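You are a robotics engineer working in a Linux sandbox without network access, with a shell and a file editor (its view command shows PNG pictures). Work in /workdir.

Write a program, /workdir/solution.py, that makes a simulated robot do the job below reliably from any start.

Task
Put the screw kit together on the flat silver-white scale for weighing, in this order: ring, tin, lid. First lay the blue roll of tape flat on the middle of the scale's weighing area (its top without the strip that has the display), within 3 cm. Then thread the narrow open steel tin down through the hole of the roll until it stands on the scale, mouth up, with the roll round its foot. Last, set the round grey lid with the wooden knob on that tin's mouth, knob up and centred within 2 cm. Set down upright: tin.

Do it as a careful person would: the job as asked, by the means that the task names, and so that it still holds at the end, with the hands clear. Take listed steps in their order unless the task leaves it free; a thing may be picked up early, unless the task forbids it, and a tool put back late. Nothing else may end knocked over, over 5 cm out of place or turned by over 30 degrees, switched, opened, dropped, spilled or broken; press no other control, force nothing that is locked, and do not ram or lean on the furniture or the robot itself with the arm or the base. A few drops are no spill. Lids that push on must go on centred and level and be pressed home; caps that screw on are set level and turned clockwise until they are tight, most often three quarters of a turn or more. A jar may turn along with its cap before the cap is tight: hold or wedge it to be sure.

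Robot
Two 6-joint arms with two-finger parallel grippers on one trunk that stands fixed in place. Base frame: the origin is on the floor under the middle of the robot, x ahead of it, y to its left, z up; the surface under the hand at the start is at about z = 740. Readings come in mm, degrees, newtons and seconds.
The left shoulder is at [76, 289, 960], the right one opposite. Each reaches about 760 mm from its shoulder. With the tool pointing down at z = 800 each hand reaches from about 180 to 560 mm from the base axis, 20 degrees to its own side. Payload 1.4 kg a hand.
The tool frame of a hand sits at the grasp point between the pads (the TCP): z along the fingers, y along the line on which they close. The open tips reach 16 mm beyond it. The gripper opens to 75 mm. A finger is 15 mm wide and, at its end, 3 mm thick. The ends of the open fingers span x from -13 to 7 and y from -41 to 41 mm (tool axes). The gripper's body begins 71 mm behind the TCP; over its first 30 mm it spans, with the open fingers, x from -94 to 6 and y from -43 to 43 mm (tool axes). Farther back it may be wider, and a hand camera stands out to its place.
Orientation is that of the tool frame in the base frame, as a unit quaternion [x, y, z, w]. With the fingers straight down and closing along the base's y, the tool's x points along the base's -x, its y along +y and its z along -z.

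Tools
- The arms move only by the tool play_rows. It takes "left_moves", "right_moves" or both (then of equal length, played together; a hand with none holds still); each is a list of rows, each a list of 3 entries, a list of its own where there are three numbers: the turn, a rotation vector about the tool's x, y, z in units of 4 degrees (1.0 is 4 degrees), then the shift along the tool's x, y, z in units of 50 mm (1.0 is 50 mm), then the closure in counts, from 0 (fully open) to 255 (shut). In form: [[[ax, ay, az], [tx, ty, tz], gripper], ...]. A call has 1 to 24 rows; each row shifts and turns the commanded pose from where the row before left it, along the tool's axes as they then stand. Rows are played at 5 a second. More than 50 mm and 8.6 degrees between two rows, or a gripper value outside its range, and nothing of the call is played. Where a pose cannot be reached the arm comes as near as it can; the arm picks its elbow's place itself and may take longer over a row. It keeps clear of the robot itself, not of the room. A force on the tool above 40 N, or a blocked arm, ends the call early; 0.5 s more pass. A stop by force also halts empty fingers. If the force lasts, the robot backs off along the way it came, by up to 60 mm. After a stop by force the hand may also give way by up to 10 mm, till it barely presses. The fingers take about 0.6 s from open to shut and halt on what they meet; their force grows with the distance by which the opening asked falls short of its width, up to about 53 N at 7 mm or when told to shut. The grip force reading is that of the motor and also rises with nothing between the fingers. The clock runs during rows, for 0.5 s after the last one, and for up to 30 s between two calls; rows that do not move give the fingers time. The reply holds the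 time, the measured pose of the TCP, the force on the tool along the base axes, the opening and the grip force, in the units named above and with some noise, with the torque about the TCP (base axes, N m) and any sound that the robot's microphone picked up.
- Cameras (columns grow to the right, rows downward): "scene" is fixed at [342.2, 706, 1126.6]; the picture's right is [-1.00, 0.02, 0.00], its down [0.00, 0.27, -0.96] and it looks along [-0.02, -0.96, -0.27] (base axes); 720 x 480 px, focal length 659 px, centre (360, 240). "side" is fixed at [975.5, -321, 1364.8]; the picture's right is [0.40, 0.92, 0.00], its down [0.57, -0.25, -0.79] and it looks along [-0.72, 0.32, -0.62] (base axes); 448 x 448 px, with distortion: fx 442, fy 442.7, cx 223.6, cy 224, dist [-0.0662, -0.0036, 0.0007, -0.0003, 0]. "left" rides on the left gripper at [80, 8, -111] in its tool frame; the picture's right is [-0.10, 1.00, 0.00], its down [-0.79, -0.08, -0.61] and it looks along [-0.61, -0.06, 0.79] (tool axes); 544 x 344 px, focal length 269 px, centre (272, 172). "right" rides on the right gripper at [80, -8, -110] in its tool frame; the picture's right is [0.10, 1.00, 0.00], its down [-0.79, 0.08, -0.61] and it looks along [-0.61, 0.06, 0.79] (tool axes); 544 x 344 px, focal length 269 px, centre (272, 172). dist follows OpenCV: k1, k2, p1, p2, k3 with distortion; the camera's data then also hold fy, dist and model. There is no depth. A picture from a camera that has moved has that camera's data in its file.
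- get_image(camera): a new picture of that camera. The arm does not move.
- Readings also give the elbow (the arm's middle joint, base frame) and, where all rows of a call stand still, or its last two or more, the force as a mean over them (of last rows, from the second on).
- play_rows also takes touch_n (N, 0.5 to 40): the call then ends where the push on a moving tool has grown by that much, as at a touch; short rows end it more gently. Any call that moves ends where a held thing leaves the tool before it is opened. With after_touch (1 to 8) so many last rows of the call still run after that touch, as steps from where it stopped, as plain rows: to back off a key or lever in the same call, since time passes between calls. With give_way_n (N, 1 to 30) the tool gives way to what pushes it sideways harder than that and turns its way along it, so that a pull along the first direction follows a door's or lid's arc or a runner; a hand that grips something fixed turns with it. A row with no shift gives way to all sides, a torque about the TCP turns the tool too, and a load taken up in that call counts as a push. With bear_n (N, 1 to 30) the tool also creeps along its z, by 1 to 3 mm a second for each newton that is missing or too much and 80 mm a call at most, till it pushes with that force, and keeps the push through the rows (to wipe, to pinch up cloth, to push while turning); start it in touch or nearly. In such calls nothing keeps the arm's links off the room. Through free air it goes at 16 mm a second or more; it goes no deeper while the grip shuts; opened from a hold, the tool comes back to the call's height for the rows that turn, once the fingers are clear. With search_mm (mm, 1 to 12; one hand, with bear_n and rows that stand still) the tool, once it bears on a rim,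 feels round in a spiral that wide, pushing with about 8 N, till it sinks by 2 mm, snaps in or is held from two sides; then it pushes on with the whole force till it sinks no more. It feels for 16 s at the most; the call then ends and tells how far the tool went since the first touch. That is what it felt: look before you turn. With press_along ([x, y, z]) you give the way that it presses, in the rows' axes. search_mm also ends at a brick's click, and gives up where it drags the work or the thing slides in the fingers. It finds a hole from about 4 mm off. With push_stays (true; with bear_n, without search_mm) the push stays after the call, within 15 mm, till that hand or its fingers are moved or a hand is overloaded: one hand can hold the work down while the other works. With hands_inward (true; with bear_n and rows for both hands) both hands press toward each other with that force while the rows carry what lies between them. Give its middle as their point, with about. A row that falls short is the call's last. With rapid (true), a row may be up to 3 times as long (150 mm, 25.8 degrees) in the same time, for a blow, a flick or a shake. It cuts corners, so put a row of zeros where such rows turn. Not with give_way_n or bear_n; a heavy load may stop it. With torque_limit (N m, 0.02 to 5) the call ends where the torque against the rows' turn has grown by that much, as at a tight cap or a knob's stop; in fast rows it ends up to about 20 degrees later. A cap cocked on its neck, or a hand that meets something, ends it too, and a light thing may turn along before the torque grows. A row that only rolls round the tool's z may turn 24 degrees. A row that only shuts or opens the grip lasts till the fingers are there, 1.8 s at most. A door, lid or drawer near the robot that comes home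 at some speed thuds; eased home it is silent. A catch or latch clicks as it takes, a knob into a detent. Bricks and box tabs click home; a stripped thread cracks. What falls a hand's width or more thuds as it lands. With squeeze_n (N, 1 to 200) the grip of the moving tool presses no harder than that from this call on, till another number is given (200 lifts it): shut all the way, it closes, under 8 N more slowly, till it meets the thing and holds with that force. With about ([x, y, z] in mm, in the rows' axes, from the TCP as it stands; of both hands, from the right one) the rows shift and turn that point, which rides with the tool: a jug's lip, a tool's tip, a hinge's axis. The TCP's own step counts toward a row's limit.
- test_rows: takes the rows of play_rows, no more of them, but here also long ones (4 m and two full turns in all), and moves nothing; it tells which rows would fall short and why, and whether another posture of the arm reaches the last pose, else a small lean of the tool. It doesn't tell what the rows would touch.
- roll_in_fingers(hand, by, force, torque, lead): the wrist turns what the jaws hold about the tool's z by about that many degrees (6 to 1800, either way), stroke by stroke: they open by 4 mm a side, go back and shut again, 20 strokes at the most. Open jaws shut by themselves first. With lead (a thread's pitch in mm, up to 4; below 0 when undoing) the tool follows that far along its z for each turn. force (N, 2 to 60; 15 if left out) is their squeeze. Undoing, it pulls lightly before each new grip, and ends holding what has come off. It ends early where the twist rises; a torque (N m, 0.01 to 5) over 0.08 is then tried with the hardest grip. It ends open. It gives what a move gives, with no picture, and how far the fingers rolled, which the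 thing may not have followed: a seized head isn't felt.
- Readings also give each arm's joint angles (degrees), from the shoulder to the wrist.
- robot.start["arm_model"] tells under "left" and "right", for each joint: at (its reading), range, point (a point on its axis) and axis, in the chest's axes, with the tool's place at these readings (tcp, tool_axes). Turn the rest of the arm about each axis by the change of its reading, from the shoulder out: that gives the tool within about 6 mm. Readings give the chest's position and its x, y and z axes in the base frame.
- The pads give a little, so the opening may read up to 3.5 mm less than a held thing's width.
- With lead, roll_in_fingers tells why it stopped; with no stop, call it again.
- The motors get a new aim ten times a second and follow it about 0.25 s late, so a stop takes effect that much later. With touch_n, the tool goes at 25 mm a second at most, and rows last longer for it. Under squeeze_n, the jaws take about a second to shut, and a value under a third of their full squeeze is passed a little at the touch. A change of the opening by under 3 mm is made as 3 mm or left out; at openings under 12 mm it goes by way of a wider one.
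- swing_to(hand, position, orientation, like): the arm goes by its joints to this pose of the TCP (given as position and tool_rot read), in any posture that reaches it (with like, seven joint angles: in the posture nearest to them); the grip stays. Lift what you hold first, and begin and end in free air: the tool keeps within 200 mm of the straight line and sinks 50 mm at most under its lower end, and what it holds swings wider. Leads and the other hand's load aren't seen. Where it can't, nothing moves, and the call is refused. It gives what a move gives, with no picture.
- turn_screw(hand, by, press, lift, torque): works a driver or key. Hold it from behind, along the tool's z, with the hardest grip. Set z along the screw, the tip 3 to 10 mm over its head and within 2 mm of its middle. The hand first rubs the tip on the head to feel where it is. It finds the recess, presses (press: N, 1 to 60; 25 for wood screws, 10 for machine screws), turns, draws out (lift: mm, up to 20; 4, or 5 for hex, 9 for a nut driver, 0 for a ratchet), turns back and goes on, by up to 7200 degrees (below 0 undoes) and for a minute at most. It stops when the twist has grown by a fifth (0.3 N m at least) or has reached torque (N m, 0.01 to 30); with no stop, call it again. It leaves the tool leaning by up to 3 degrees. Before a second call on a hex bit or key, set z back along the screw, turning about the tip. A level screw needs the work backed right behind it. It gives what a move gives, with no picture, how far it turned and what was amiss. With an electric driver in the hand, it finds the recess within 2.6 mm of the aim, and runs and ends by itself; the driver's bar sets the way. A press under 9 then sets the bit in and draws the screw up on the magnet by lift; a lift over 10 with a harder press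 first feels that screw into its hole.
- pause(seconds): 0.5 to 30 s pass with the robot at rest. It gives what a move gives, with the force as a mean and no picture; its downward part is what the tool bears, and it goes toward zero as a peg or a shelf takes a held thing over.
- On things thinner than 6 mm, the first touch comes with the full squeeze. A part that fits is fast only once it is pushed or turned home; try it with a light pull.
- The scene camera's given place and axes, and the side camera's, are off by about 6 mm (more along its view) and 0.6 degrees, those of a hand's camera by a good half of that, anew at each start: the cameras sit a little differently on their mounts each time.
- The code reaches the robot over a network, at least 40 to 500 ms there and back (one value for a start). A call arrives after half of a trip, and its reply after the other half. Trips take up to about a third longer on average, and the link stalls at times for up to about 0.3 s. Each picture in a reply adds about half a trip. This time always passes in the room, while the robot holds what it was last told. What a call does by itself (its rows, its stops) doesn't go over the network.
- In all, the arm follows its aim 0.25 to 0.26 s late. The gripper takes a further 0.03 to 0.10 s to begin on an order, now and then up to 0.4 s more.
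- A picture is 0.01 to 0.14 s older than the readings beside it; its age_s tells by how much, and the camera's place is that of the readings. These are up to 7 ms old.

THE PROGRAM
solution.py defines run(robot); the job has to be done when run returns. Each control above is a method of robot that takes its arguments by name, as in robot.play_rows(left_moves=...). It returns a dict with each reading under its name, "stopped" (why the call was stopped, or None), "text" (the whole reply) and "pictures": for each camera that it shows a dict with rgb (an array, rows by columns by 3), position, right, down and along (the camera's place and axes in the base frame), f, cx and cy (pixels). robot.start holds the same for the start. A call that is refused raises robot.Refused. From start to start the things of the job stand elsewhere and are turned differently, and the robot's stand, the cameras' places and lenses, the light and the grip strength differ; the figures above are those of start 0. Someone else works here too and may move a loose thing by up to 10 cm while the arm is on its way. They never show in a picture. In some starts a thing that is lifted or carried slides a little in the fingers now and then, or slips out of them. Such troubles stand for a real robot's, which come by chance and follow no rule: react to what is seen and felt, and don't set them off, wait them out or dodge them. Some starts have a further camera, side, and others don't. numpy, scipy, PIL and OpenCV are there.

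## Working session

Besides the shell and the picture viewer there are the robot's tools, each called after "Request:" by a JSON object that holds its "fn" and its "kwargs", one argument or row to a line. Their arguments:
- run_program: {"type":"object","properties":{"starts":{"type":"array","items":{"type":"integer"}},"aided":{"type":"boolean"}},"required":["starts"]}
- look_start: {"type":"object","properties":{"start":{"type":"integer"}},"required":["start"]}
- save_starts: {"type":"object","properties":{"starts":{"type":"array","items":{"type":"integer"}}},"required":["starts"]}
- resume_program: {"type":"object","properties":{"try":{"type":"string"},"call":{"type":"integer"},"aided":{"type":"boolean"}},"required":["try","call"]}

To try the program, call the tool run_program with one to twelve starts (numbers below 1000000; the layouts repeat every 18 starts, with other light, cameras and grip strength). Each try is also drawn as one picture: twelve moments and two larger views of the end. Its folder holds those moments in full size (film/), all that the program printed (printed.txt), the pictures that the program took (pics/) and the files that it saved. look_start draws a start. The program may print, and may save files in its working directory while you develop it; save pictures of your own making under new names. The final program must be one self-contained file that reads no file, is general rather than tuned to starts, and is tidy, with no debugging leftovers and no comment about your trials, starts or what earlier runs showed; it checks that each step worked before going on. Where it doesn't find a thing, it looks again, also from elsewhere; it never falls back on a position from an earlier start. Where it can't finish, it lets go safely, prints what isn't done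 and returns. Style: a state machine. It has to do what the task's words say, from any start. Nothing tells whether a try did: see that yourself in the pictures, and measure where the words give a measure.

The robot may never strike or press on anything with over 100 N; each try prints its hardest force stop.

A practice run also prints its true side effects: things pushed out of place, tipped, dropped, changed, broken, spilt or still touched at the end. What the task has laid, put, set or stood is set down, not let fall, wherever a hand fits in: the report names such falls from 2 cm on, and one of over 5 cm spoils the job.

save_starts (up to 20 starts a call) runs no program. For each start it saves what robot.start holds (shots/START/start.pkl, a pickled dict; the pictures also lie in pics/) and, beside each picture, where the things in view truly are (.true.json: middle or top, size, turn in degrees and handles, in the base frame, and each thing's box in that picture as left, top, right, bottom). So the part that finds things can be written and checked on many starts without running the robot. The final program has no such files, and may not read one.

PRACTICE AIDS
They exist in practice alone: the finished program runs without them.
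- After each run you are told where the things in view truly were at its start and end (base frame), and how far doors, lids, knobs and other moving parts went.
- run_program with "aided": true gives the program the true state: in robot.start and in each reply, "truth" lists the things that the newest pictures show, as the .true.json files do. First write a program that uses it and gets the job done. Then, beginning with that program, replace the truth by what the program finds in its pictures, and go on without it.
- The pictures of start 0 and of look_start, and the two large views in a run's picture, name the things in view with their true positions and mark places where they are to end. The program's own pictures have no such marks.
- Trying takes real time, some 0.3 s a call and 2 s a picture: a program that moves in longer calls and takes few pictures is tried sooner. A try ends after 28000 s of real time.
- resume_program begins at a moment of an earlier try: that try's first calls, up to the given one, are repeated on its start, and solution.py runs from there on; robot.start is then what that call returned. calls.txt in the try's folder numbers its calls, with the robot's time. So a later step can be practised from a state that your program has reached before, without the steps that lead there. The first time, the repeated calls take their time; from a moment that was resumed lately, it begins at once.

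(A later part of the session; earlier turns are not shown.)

View /workdir/v/s0.png

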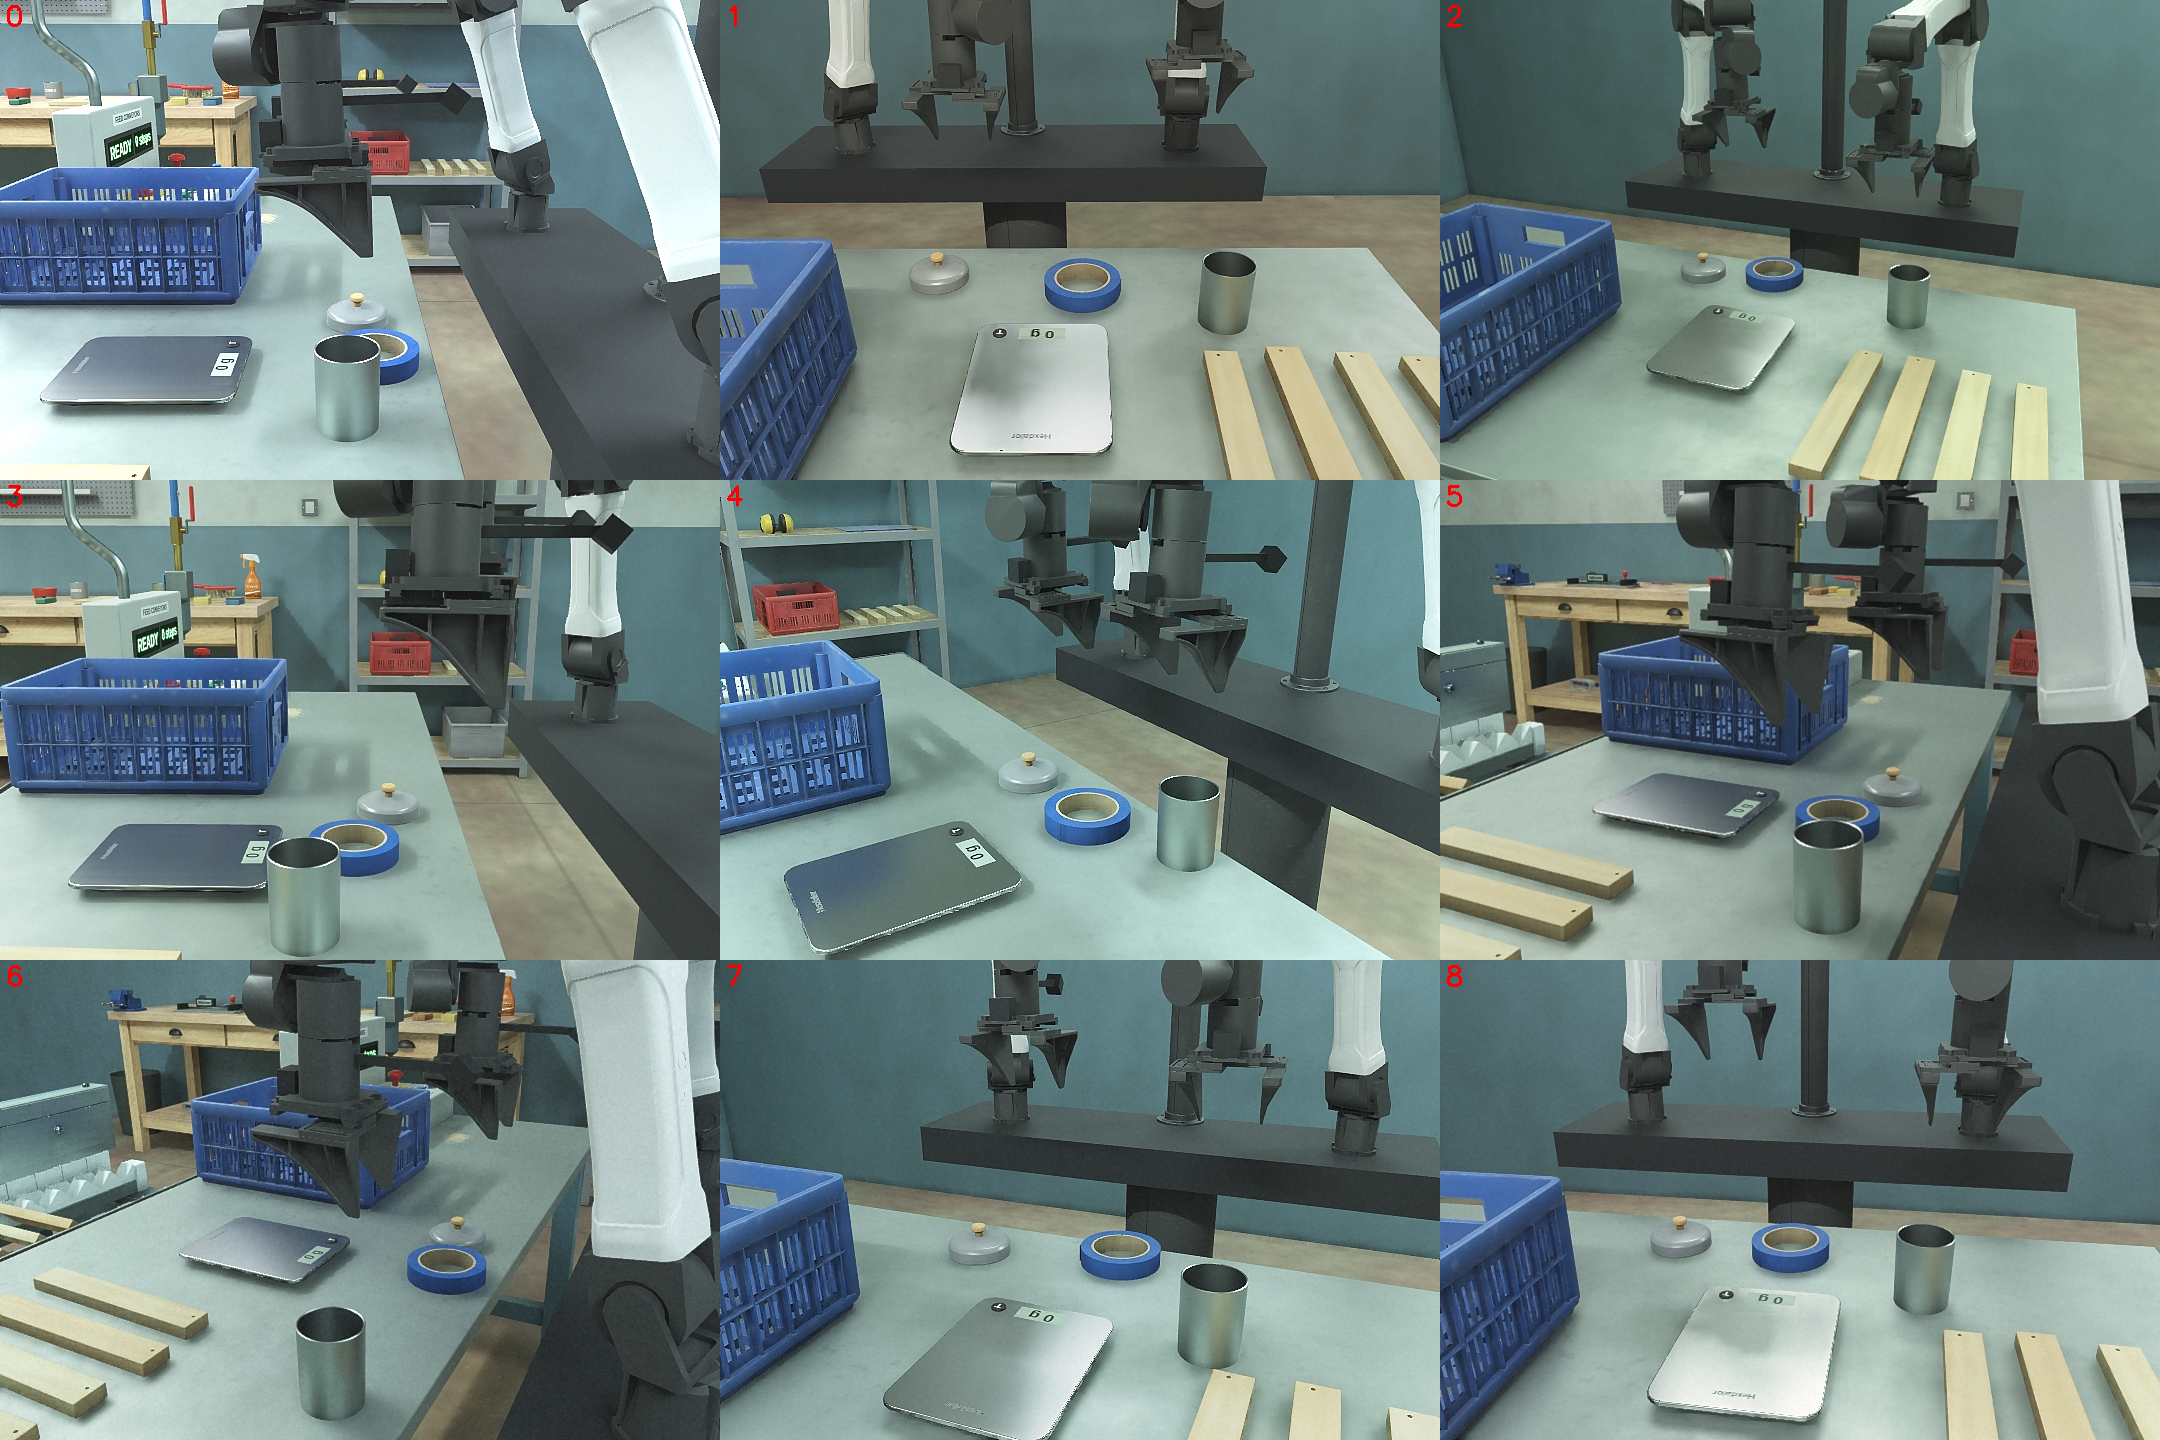

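View /workdir/v/s1.png

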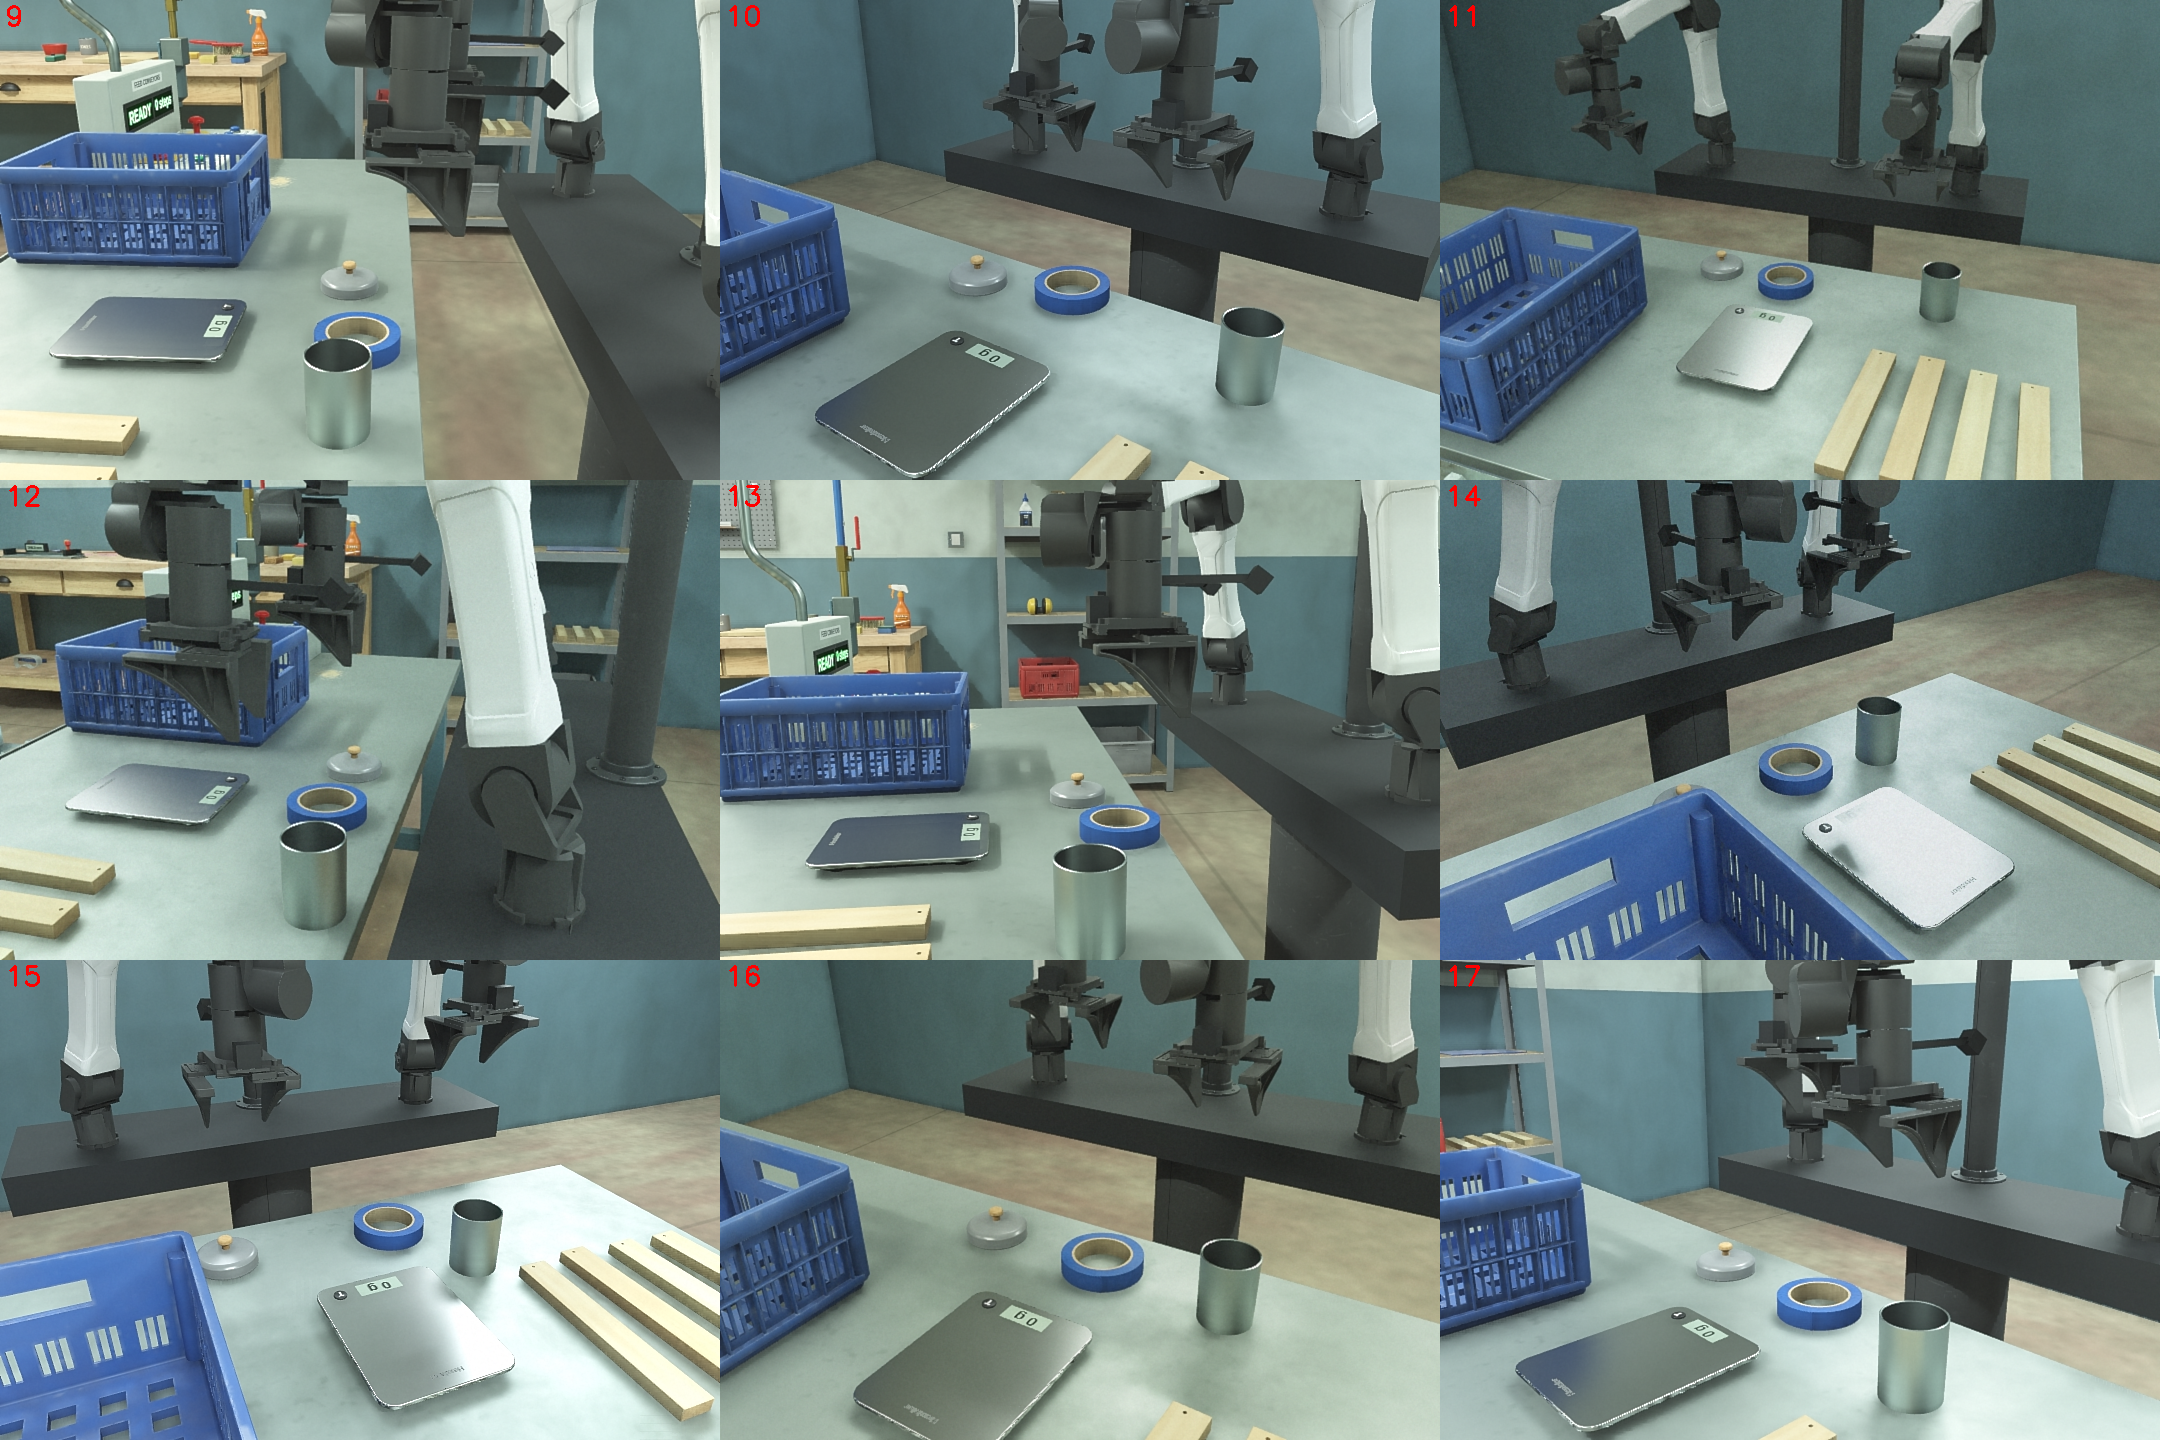

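View /workdir/v/l0.png

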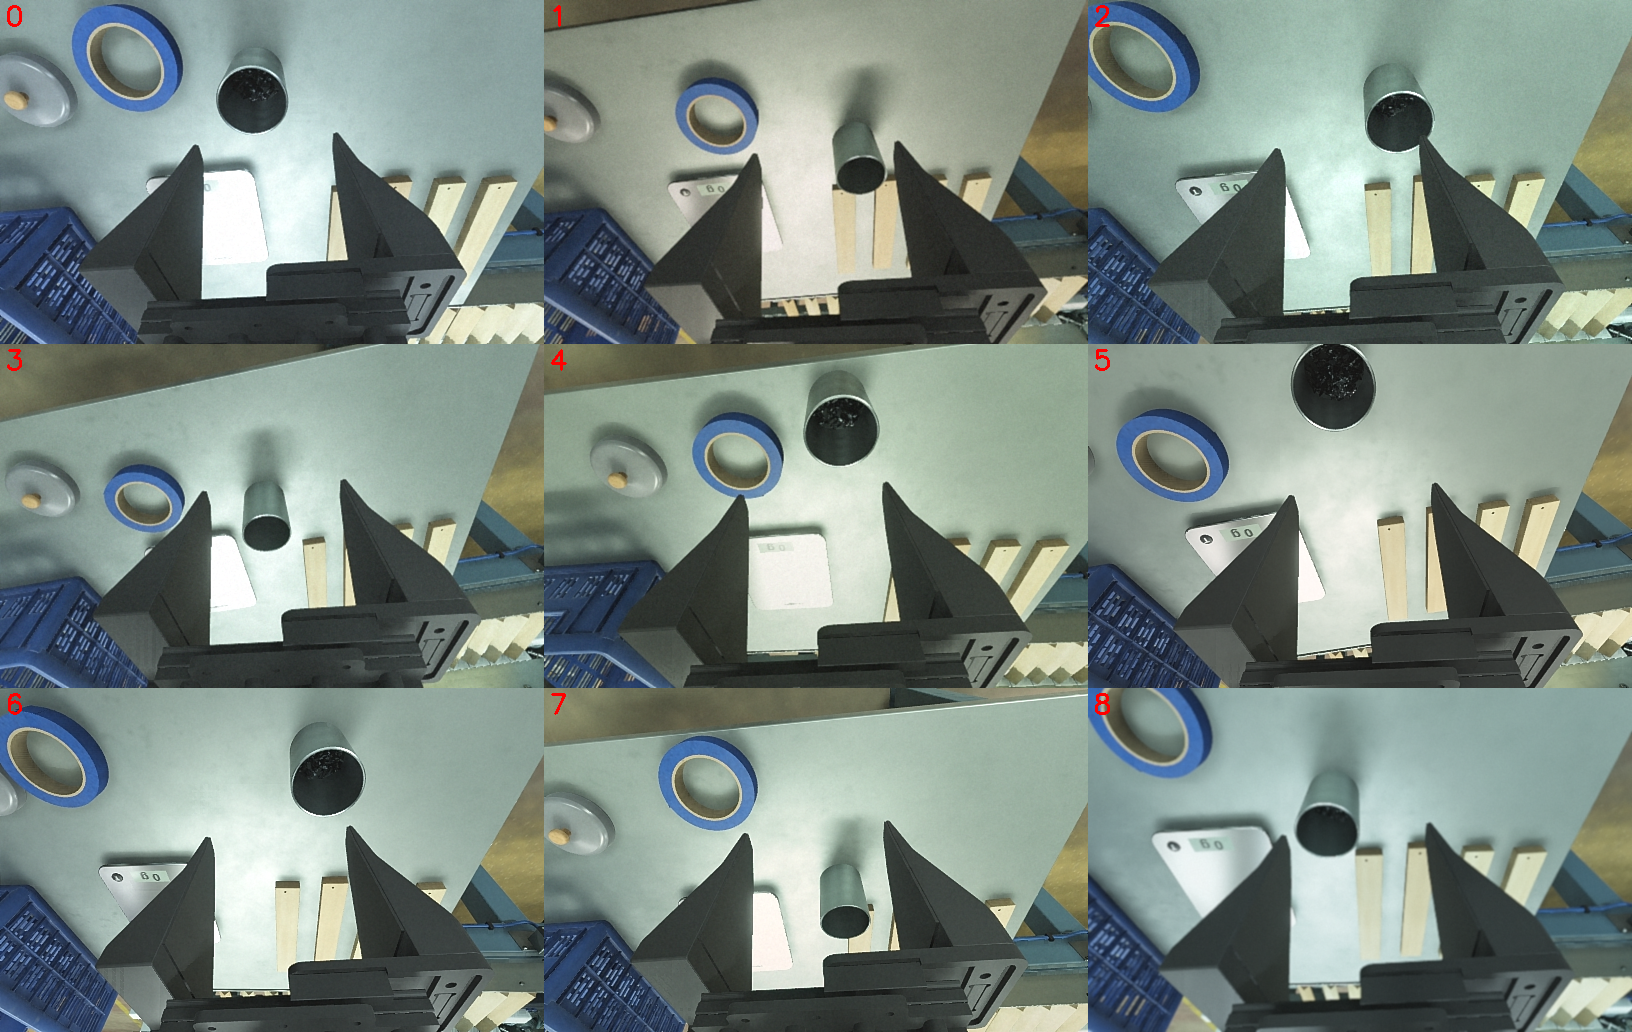

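View /workdir/v/r0.png

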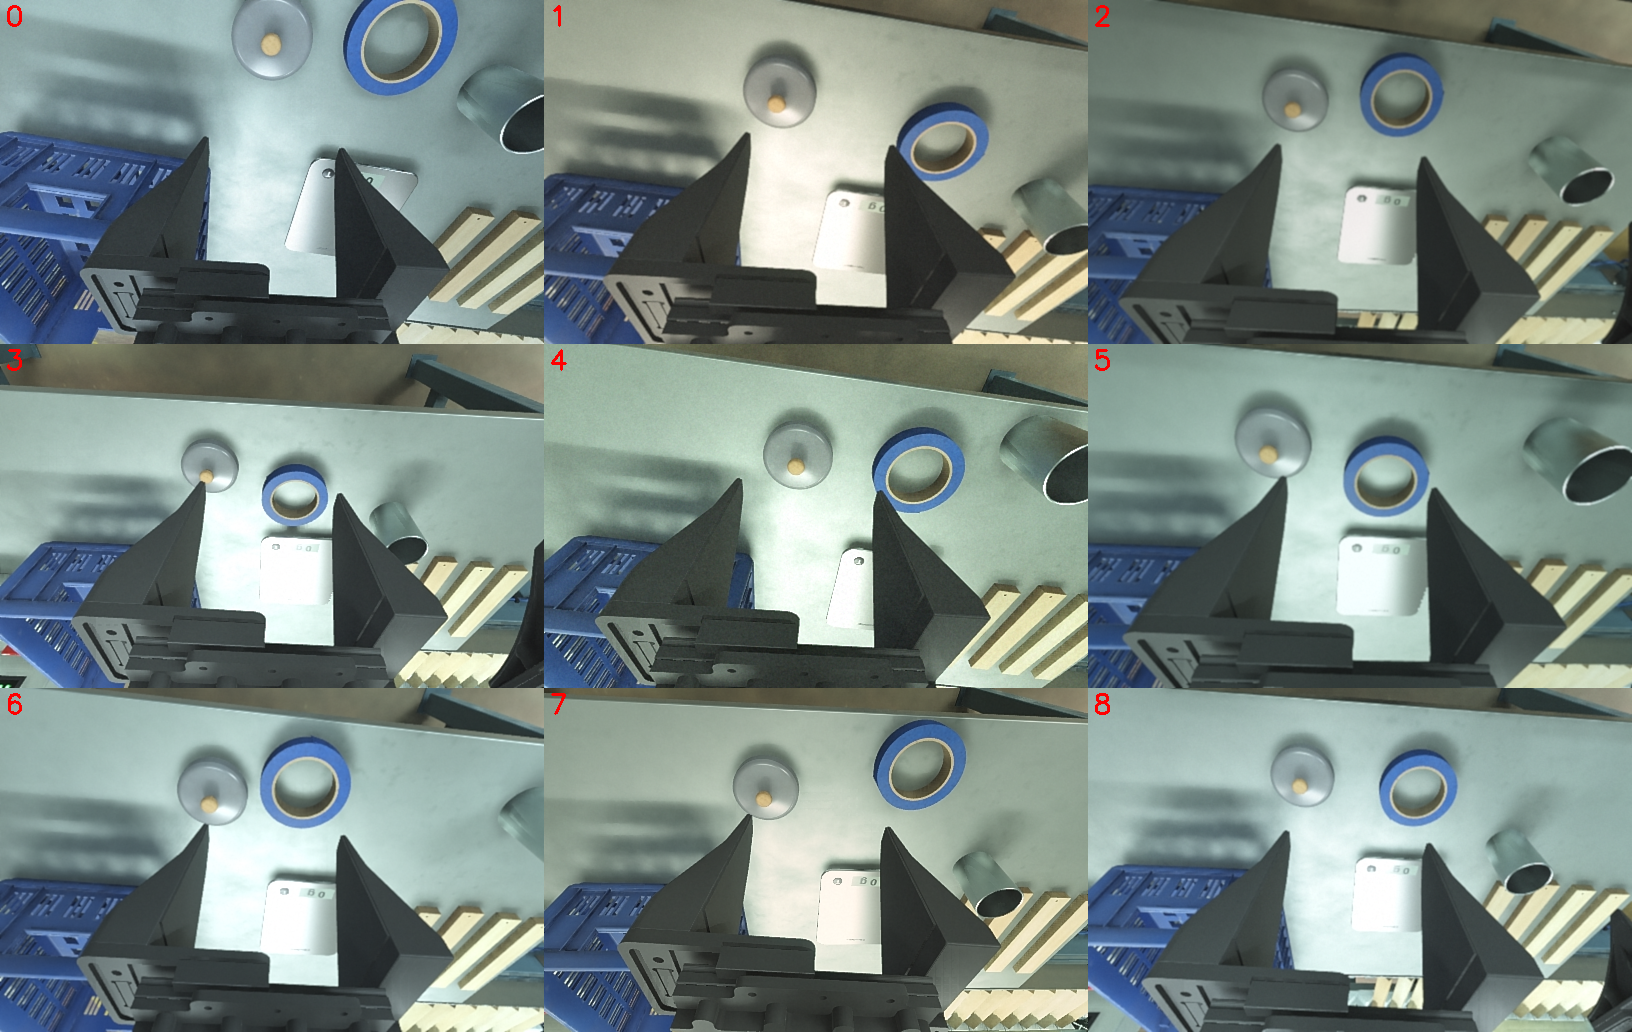

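```bash
cd /workdir; cat > kin.py <<'E'
import numpy as np, pickle
from scipy.spatial.transform import Rotation as Rot
from scipy.optimize import least_squares
def load(s): return pickle.load(open(f'/workdir/shots/{s}/start.pkl','rb'))
class Arm:
    def __init__(s,d,h):
        m=d['arm_model'][h]; C=np.array(d['chest axes']).T; c=np.array(d['chest position'])
        k=[0,1,3,4,5,6]
        s.at=np.radians(np.array(m['at'])[k]); s.rng=np.radians(np.array(m['range'])[k])
        s.P=np.array(m['point'])[k]@C.T+c; s.A=np.array(m['axis'])[k]@C.T; s.A/=np.linalg.norm(s.A,axis=1)[:,None]
        s.tcp=C@np.array(m['tcp'])+c; s.R=C@np.array(m['tool_axes']).T
    def fk(s,q):
        R=np.eye(3);t=np.zeros(3);P=[];A=[]
        for i in range(6):
            P.append(R@s.P[i]+t);A.append(R@s.A[i])
            r=Rot.from_rotvec(s.A[i]*(q[i]-s.at[i])).as_matrix()
            t=t+R@(s.P[i]-r@s.P[i]);R=R@r
        return R@s.tcp+t,R@s.R,np.array(P),np.array(A)
    def ik(s,p,R,q=None):
        q=s.at.copy() if q is None else q.copy()
        for it in range(100):
            pp,RR,P,A=s.fk(q)
            e=np.r_[p-pp,200*Rot.from_matrix(R@RR.T).as_rotvec()]
            if np.linalg.norm(e)<.1:break
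            J=np.vstack([np.cross(A,pp-P).T,200*A.T])
            dq=np.linalg.solve(J.T@J+100*np.eye(6),J.T@e)
            dq*=min(1,.3/np.abs(dq).max())
            q=np.clip(q+dq,s.rng[:,0],s.rng[:,1])
        return q,np.linalg.norm(e)
def ori(az,pitch):
    return (Rot.from_euler('z',az,degrees=True)*Rot.from_euler('y',180-pitch,degrees=True)).as_matrix()
E
python3 - <<'E'
from kin import *
np.set_printoptions(precision=1,suppress=True,linewidth=200)
for s in range(0,18,3):
    d=load(s)
    for h in('left','right'):
        R=Rot.from_quat(d[h+'_tool_rot']).as_matrix();p=np.array(d[h+'_position']);c=d['pictures'][h]
        print(s,h,R.T@(c['position']-p),np.round(R.T@c['along'],3).tolist(),np.round(R.T@c['right'],3).tolist(),c['f'],c['cx'],c['cy'],c['rgb'].shape,c.get('dist'),d[h+'_width'], d['pictures']['scene'].get('dist'))
d=load(0);a=Arm(d,'left')
print(ori(0,45))
for z in (772,815,890):
  for th in (0,20,30,40,45,50,55,60,65,70):
    best=None
    for r in range(450,800,5):
        az=-24;p=np.array([60+r*np.cos(np.radians(az)),300+r*np.sin(np.radians(az)),z])
        q,e=a.ik(p,ori(az,th))
        if e>1:break
        best=(r,np.degrees(q))
    print(z,th,best)
E
```

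```text
0 left [  81.1    7.6 -111.3] [-0.609, -0.06, 0.791] [-0.099, 0.995, -0.001] 269.0 272.0 172.0 (344, 544, 3) None 74.9 None
0 right [  80.5   -8.4 -109.4] [-0.609, 0.061, 0.791] [0.097, 0.995, -0.002] 269.0 272.0 172.0 (344, 544, 3) None 74.9 None
3 left [  81.2    8.7 -111.5] [-0.61, -0.059, 0.79] [-0.098, 0.995, -0.001] 269.0 272.0 172.0 (344, 544, 3) None 75.0 None
3 right [  80.7   -7.7 -110.1] [-0.609, 0.06, 0.791] [0.098, 0.995, 0.0] 269.0 272.0 172.0 (344, 544, 3) None 75.0 None
6 left [  80.4    7.  -111.3] [-0.61, -0.06, 0.791] [-0.096, 0.995, 0.001] 269.0 272.0 172.0 (344, 544, 3) None 75.0 None
6 right [  79.7   -8.4 -110. ] [-0.608, 0.059, 0.792] [0.098, 0.995, 0.002] 269.0 272.0 172.0 (344, 544, 3) None 75.0 None
9 left [  80.2    8.4 -111.4] [-0.609, -0.059, 0.791] [-0.095, 0.996, 0.001] 269.0 272.0 172.0 (344, 544, 3) None 75.1 None
9 right [  80.    -7.4 -110. ] [-0.608, 0.06, 0.792] [0.098, 0.995, -0.0] 269.0 272.0 172.0 (344, 544, 3) None 75.1 None
12 left [  80.9    7.7 -111.2] [-0.609, -0.06, 0.791] [-0.098, 0.995, 0.001] 269.0 272.0 172.0 (344, 544, 3) None 75.1 None
12 right [  80.7   -8.  -110. ] [-0.608, 0.06, 0.792] [0.098, 0.995, 0.0] 269.0 272.0 172.0 (344, 544, 3) None 75.1 None
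15 left [  79.4    7.6 -111.4] [-0.607, -0.061, 0.792] [-0.099, 0.995, 0.001] 269.0 272.0 172.0 (344, 544, 3) None 75.1 None
15 right [  79.6   -8.1 -110. ] [-0.609, 0.058, 0.791] [0.095, 0.995, 0.0] 269.0 272.0 172.0 (344, 544, 3) None 75.1 None
[[-0.7  0.   0.7]
 [ 0.   1.   0. ]
 [-0.7  0.  -0.7]]
772 0 (490, array([24. , 84.2, 13.8, 82. , 90. , -0. ]))
772 20 (575, array([24. , 84.1, 13.8, 62. , 90. , -0. ]))
772 30 (615, array([24. , 80.8, 23.1, 46.2, 90. , -0. ]))
772 40 (655, array([24. , 83. , 22.6, 34.4, 90. , -0. ]))
772 45 (675, array([24. , 87.9, 15.2, 31.9, 90. , -0. ]))
772 50 (690, array([24. , 84.9, 24.2, 20.9, 90. , -0. ]))
772 55 (705, array([24. , 85.8, 25.6, 13.6, 90. , -0. ]))
772 60 (720, array([24. , 88.9, 22.7,  8.3, 90. , -0. ]))
772 65 (730, array([24. , 88.8, 26.9, -0.7, 90. , -0. ]))
772 70 (740, array([24. , 91.1, 26.2, -7.3, 90. , -0. ]))
815 0 (480, array([24. , 72.9, 26.8, 80.2, 90. , -0. ]))
815 20 (565, array([24. , 73.1, 26.4, 60.5, 90. , -0. ]))
815 30 (610, array([24. , 76.5, 22. , 51.5, 90. , -0. ]))
815 40 (650, array([24. , 76.7, 25.5, 37.7, 90. , -0. ]))
815 45 (670, array([24. , 78.7, 24.1, 32.2, 90. , -0. ]))
815 50 (690, array([24. , 83.1, 18. , 28.8, 90. , -0. ]))
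815 55 (705, array([24. , 81.7, 24.1, 19.2, 90. , -0. ]))
815 60 (720, array([24. , 83.3, 24.5, 12.2, 90. , -0. ]))
815 65 (735, array([24. , 87.8, 19.1,  8.1, 90. , -0. ]))
815 70 (745, array([24. , 87.9, 23. , -0.9, 90. , -0. ]))
890 0 (455, array([24. , 60.6, 33.9, 85.5, 90. , -0. ]))
890 20 (545, array([24. , 64.7, 25.8, 69.5, 90. , -0. ]))
890 30 (590, array([24. , 66.1, 25.6, 58.4, 90. , -0. ]))
890 40 (635, array([24. , 69. , 23.9, 47.1, 90. , -0. ]))
890 45 (655, array([24. , 69.1, 26.3, 39.6, 90. , -0. ]))
890 50 (675, array([24. , 70.3, 26.8, 32.9, 90. , -0. ]))
890 55 (695, array([24. , 73. , 24.6, 27.3, 90. , -0. ]))
890 60 (715, array([24. , 80.2, 13.8, 26. , 90. , -0. ]))
890 65 (730, array([24. , 79.4, 19.1, 16.5, 90. , -0. ]))
890 70 (745, array([24. , 84.1, 13.8, 12. , 90. , -0. ]))
```

```bash
cd /workdir; python3 - <<'E'
from kin import *
import cv2
def crop(s,c,x0,y0,x1,y1,k):
    im=load(s)['pictures'][c]['rgb'][y0:y1,x0:x1,::-1]
    return cv2.resize(im,None,fx=k,fy=k,interpolation=cv2.INTER_CUBIC)
a=crop(3,'scene',340,0,660,250,3); b=crop(3,'scene',250,280,450,480,3.75)
cv2.imwrite('v/a.png',np.hstack([a,b]))
E
```

```text
(no output)
```

View /workdir/v/a.png

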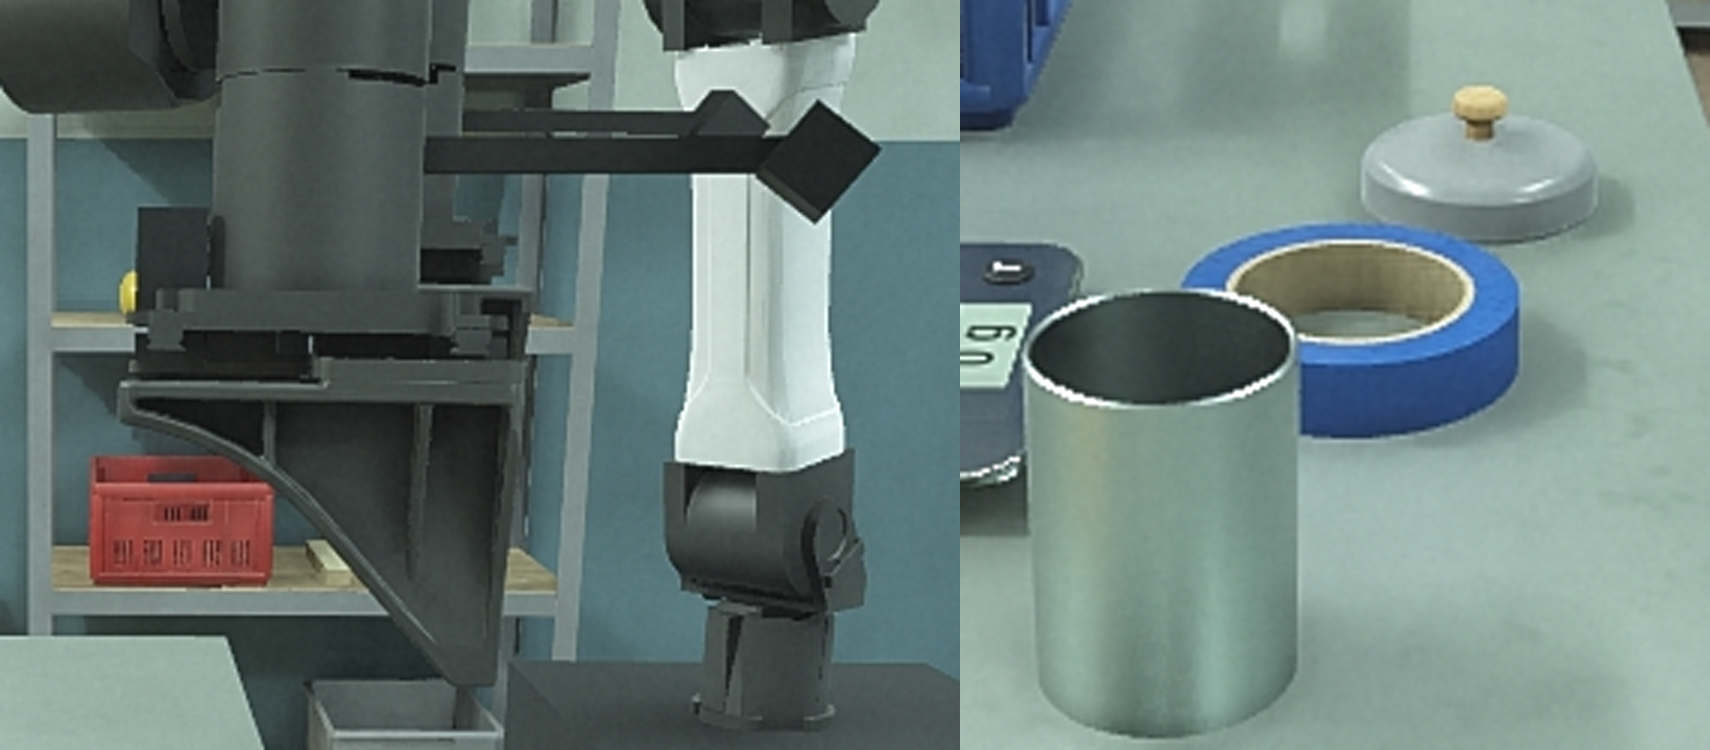

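```bash
cd /workdir; cat > explib.py <<'E'
import numpy as np, pickle, time
from scipy.spatial.transform import Rotation as Rot
np.set_printoptions(precision=1,suppress=True,linewidth=200)
LOG=[]
def ori(az,pitch,roll=0):
    return (Rot.from_euler('z',az,degrees=True)*Rot.from_euler('y',180-pitch,degrees=True)*Rot.from_euler('z',roll,degrees=True)).as_matrix()
class H:
    def __init__(s,robot,h):
        s.robot=robot;s.h=h;s.r=robot.start
        s.p,s.R=s.pose();s.g=0
    def pose(s):
        return np.array(s.r[s.h+'_position']),Rot.from_quat(s.r[s.h+'_tool_rot']).as_matrix()
    def rows(s,p,R,step=30,astep=6,n=None):
        rv=Rot.from_matrix(s.R.T@R).as_rotvec()
        n=n or max(1,int(np.ceil(max(np.linalg.norm(p-s.p)/step,np.degrees(np.linalg.norm(rv))/astep))))
        out=[]
        for i in range(n):
            Ri=s.R@Rot.from_rotvec(rv*i/n).as_matrix()
            out.append([(np.degrees(rv)/n/4).tolist(),(Ri.T@(p-s.p)/n/50).tolist(),s.g])
        return out
    def go(s,p,R=None,tag='',step=30,astep=6,n=None,**kw):
        p=np.array(p,float);R=s.R if R is None else R
        rows=s.rows(p,R,step,astep,n)
        for i in range(0,len(rows),24):
            s.r=s.robot.play_rows(**{s.h+'_moves':rows[i:i+24]},**kw)
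            if s.r['stopped']:break
        s.p,s.R=p,R
        m,M=s.pose()
        print(tag,s.h,'t',s.r['clock'],'cmd',p,'err',m-p,'rot',np.degrees(Rot.from_matrix(M@R.T).as_rotvec()),'F',s.r[s.h+'_wrist_force'],'w',s.r[s.h+'_width'],s.r[s.h+'_grasp_force'],'q',s.r[s.h+'_joint angles'],'stop',s.r['stopped'],list(s.r.get('pictures',{})))
        LOG.append((tag,s.r))
        if s.r['stopped']: print(s.r['text']); s.p,s.R=m,M
        return s.r
    def grip(s,g,tag='grip',**kw):
        s.g=g
        return s.go(s.p,s.R,tag,n=1,**kw)
def shot(robot,tag,*cams):
    for c in cams:
        r=robot.get_image(camera=c);LOG.append((tag,r))
    return r
def truth(r,name):
    for t in r['truth']:
        if t['name']==name:return t
def save():
    pickle.dump(LOG,open('log.pkl','wb'))
E
cat > e1.py <<'E'
def run(robot):
  try:
    print([m for m in dir(robot) if not m.startswith('_')])
    print(robot.start['truth'])
    L=H(robot,'left');R=H(robot,'right')
    LOG.append(('start',robot.start))
    r=robot.test_rows(left_moves=L.rows(np.array([698,20,800.]),ori(-24,40),n=1));print(r)
    r=L.go([350,150,950],ori(0,0),'a');print(r['text']);print(r.keys())
    r=shot(robot,'a','left');print(r['text'],r.keys())
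    L.go(L.p,L.R,'zero')
    L.go([420,200,950],ori(-20,25),'b');shot(robot,'b','left')
    L.go([420,120,900],ori(-25,45),'c');shot(robot,'c','left','scene')
    for i in range(5): L.go(L.p+[1,0,0],None,'x+1')
    for i in range(5): L.go(L.p+[0,1,0],None,'y+1')
    for i in range(5): L.go(L.p+[0,-1,0],None,'y-1')
    for i in range(4): L.go(L.p+[0,0,2],None,'z+2')
    for i in range(4): L.go(L.p+[0,0,-2],None,'z-2')
    L.go([560,60,880],ori(-25,52),'d');shot(robot,'d','left')
    L.go([685,25,850],ori(-24,54),'e');shot(robot,'e','left','scene')
    for i in range(5): L.go(L.p+[-1,0,0],None,'x-1')
    for i in range(5): L.go(L.p+[0,1,0],None,'y+1')
    for i in range(5): L.go(L.p+[0,-1,0],None,'y-1')
    L.go([560,60,900],ori(-25,52),'f');shot(robot,'f','left')
    L.go([350,250,950],ori(0,0),'g');shot(robot,'g','left')
    R.go([560,-120,880],ori(20,70),'h');shot(robot,'h','right','scene')
    R.go([600,-130,820],ori(20,70),'i');shot(robot,'i','right','scene')
    R.go([600,-130,760],None,'touch',step=5,touch_n=8);shot(robot,'touch','right','scene','side')
    R.go([600,-130,880],None,'up')
  finally: save()
E
cat explib.py e1.py > solution.py
```

```text
(no output)
```

Request:
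{"fn": "run_program", "kwargs": {
  "starts": [9],
  "aided": true
}}

```text
start 9: the program ran to its end; ended at 74 s after 67 calls; force stops 0; side effects: none; picture: runs/002_start9/film.png
truly, at the start (base frame, mm): masking tape middle [408.0, 37.0, 752.0], turned 69.0 degrees; bench scale pan top [698.0, 20.0, 758.0], turned -90.0 degrees; screw tin middle [419.0, 209.0, 785.0], turned -58.0 degrees; lid middle [430.0, -150.0, 762.0], turned -90.0 degrees; bench scale tare button middle [594.0, -35.0, 759.0], slid to -0.0 (shut 0.0, open 2.0); bench scale middle [680.0, 20.0, 749.0], turned -90.0 degrees
truly, at the end (base frame, mm): masking tape middle [408.0, 37.0, 752.0], turned 69.0 degrees; bench scale pan top [698.0, 20.0, 758.0], turned -90.0 degrees; screw tin middle [419.0, 209.0, 785.0], turned -58.0 degrees; lid middle [430.0, -150.0, 762.0], turned -90.0 degrees; bench scale tare button middle [594.0, -35.0, 759.0], slid to -0.0 (shut 0.0, open 2.0); bench scale middle [680.0, 20.0, 749.0], turned -90.0 degrees; blue crate middle [815.0, -360.0, 825.0], turned 0.0 degrees; short beech rail middle [768.0, 239.0, 749.0], turned -2.0 degrees
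truly, parts that move: bench scale tare button slides from 0 (shut) to 2 (open) mm: -0 at the start, -0 to -0 on the way, -0 at the end
.0, -2.3, -0.8] w 75.1 0.0 q [23.8, 66.2, 0.0, 48.5, 12.4, 89.9, 0.1] stop None []
y-1 left t 54.4 cmd [680.  26. 850.] err [ -3.1   1.2 -11. ] rot [0.3 1.  0.1] F [-1.7, 0.7, -0.8] w 75.1 0.1 q [23.8, 66.2, 0.0, 48.4, 12.4, 90.0, 0.1] stop None []
y-1 left t 55.5 cmd [680.  25. 850.] err [-2.9  1.3 -9.9] rot [0.3 0.9 0.1] F [-2.6, 1.8, -1.0] w 75.1 0.1 q [23.9, 66.2, 0.0, 48.2, 12.4, 90.0, 0.1] stop None []
f left t 57.4 cmd [560.  60. 900.] err [ 2.   0.3 -6.3] rot [ 0.2  0.6 -0. ] F [6.5, -2.3, -0.1] w 75.1 0.0 q [25.6, 33.5, 0.0, 94.1, 1.1, 90.5, 0.4] stop None []
g left t 60.8 cmd [350. 250. 950.] err [ 1.1 -0.9 -5.4] rot [ 0.2  0.3 -0.2] F [4.4, -0.8, 0.8] w 75.1 0.0 q [8.7, 15.4, 0.0, 95.2, 69.8, 90.1, 8.5] stop None []
h right t 64.8 cmd [ 560. -120.  880.] err [-0.7  0.6  5. ] rot [-0.1 -0.  -0.2] F [-5.5, -0.6, 2.1] w 75.1 0.0 q [19.9, 28.6, 0.0, 121.7, -40.2, 90.2, 0.0] stop None []
i right t 67.4 cmd [ 600. -130.  820.] err [-2.9  0.1  2.8] rot [-0.2  0.5 -0.1] F [-5.5, -1.8, 3.8] w 75.1 0.0 q [16.8, 43.9, 0.0, 113.1, -46.4, 87.3, -1.1] stop None []
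touch right t 70.3 cmd [ 600. -130.  760.] err [ 1.3  1.1 57.9] rot [ 0.2 -0.9 -0.3] F [-0.1, 0.2, -1.5] w 75.1 0.1 q [16.8, 45.8, 0.0, 112.6, -49.3, 87.2, -1.1] stop stopped in row 4 (right hand): the force on the tool changed by as much as was asked; the commanded pose now lies on the row's line, as far along as the tool got []
clock: 70.3
left_position: [351.2, 248.9, 944.9]
left_tool_rot: [0.002, 1.0, 0.001, -0.003]
left_wrist_force: [0.0, -0.6, -0.3]
left_moment: [0.03, 0.0, 0.01]
left_width: 75.1
left_grasp_force: 0.1
left_joint angles: [8.7, 15.3, 0.0, 95.2, 69.8, 90.1, 8.5]
left_elbow: [148.9, 286.0, 1215.0]
right_position: [601.3, -128.9, 817.9]
right_tool_rot: [-0.14, 0.803, 0.098, 0.572]
right_wrist_force: [-0.1, 0.2, -1.5]
right_moment: [-0.05, 0.0, -0.07]
right_width: 75.1
right_grasp_force: 0.1
right_joint angles: [16.8, 45.8, 0.0, 112.6, -49.3, 87.2, -1.1]
right_elbow: [260.0, -239.0, 1144.0]
right joints allow a turn about the tool's z of: [120.0, -110.0]
chest position: [-0.1, -0.2, 959.8]
chest axes: [[1.0, 0.0, 0.0], [0.0, 1.0, 0.0], [0.0, 0.0, 1.0]]
stopped in row 4 (right hand): the force on the tool changed by as much as was asked; the commanded pose now lies on the row's line, as far along as the tool got
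up right t 73.5 cmd [ 600. -130.  880.] err [ -3.9  -2.3 -12. ] rot [-0.5  1.8  0. ] F [0.5, 0.4, -3.8] w 75.1 0.0 q [16.6, 36.0, 0.0, 112.8, -37.8, 87.1, -1.2] stop None []
```

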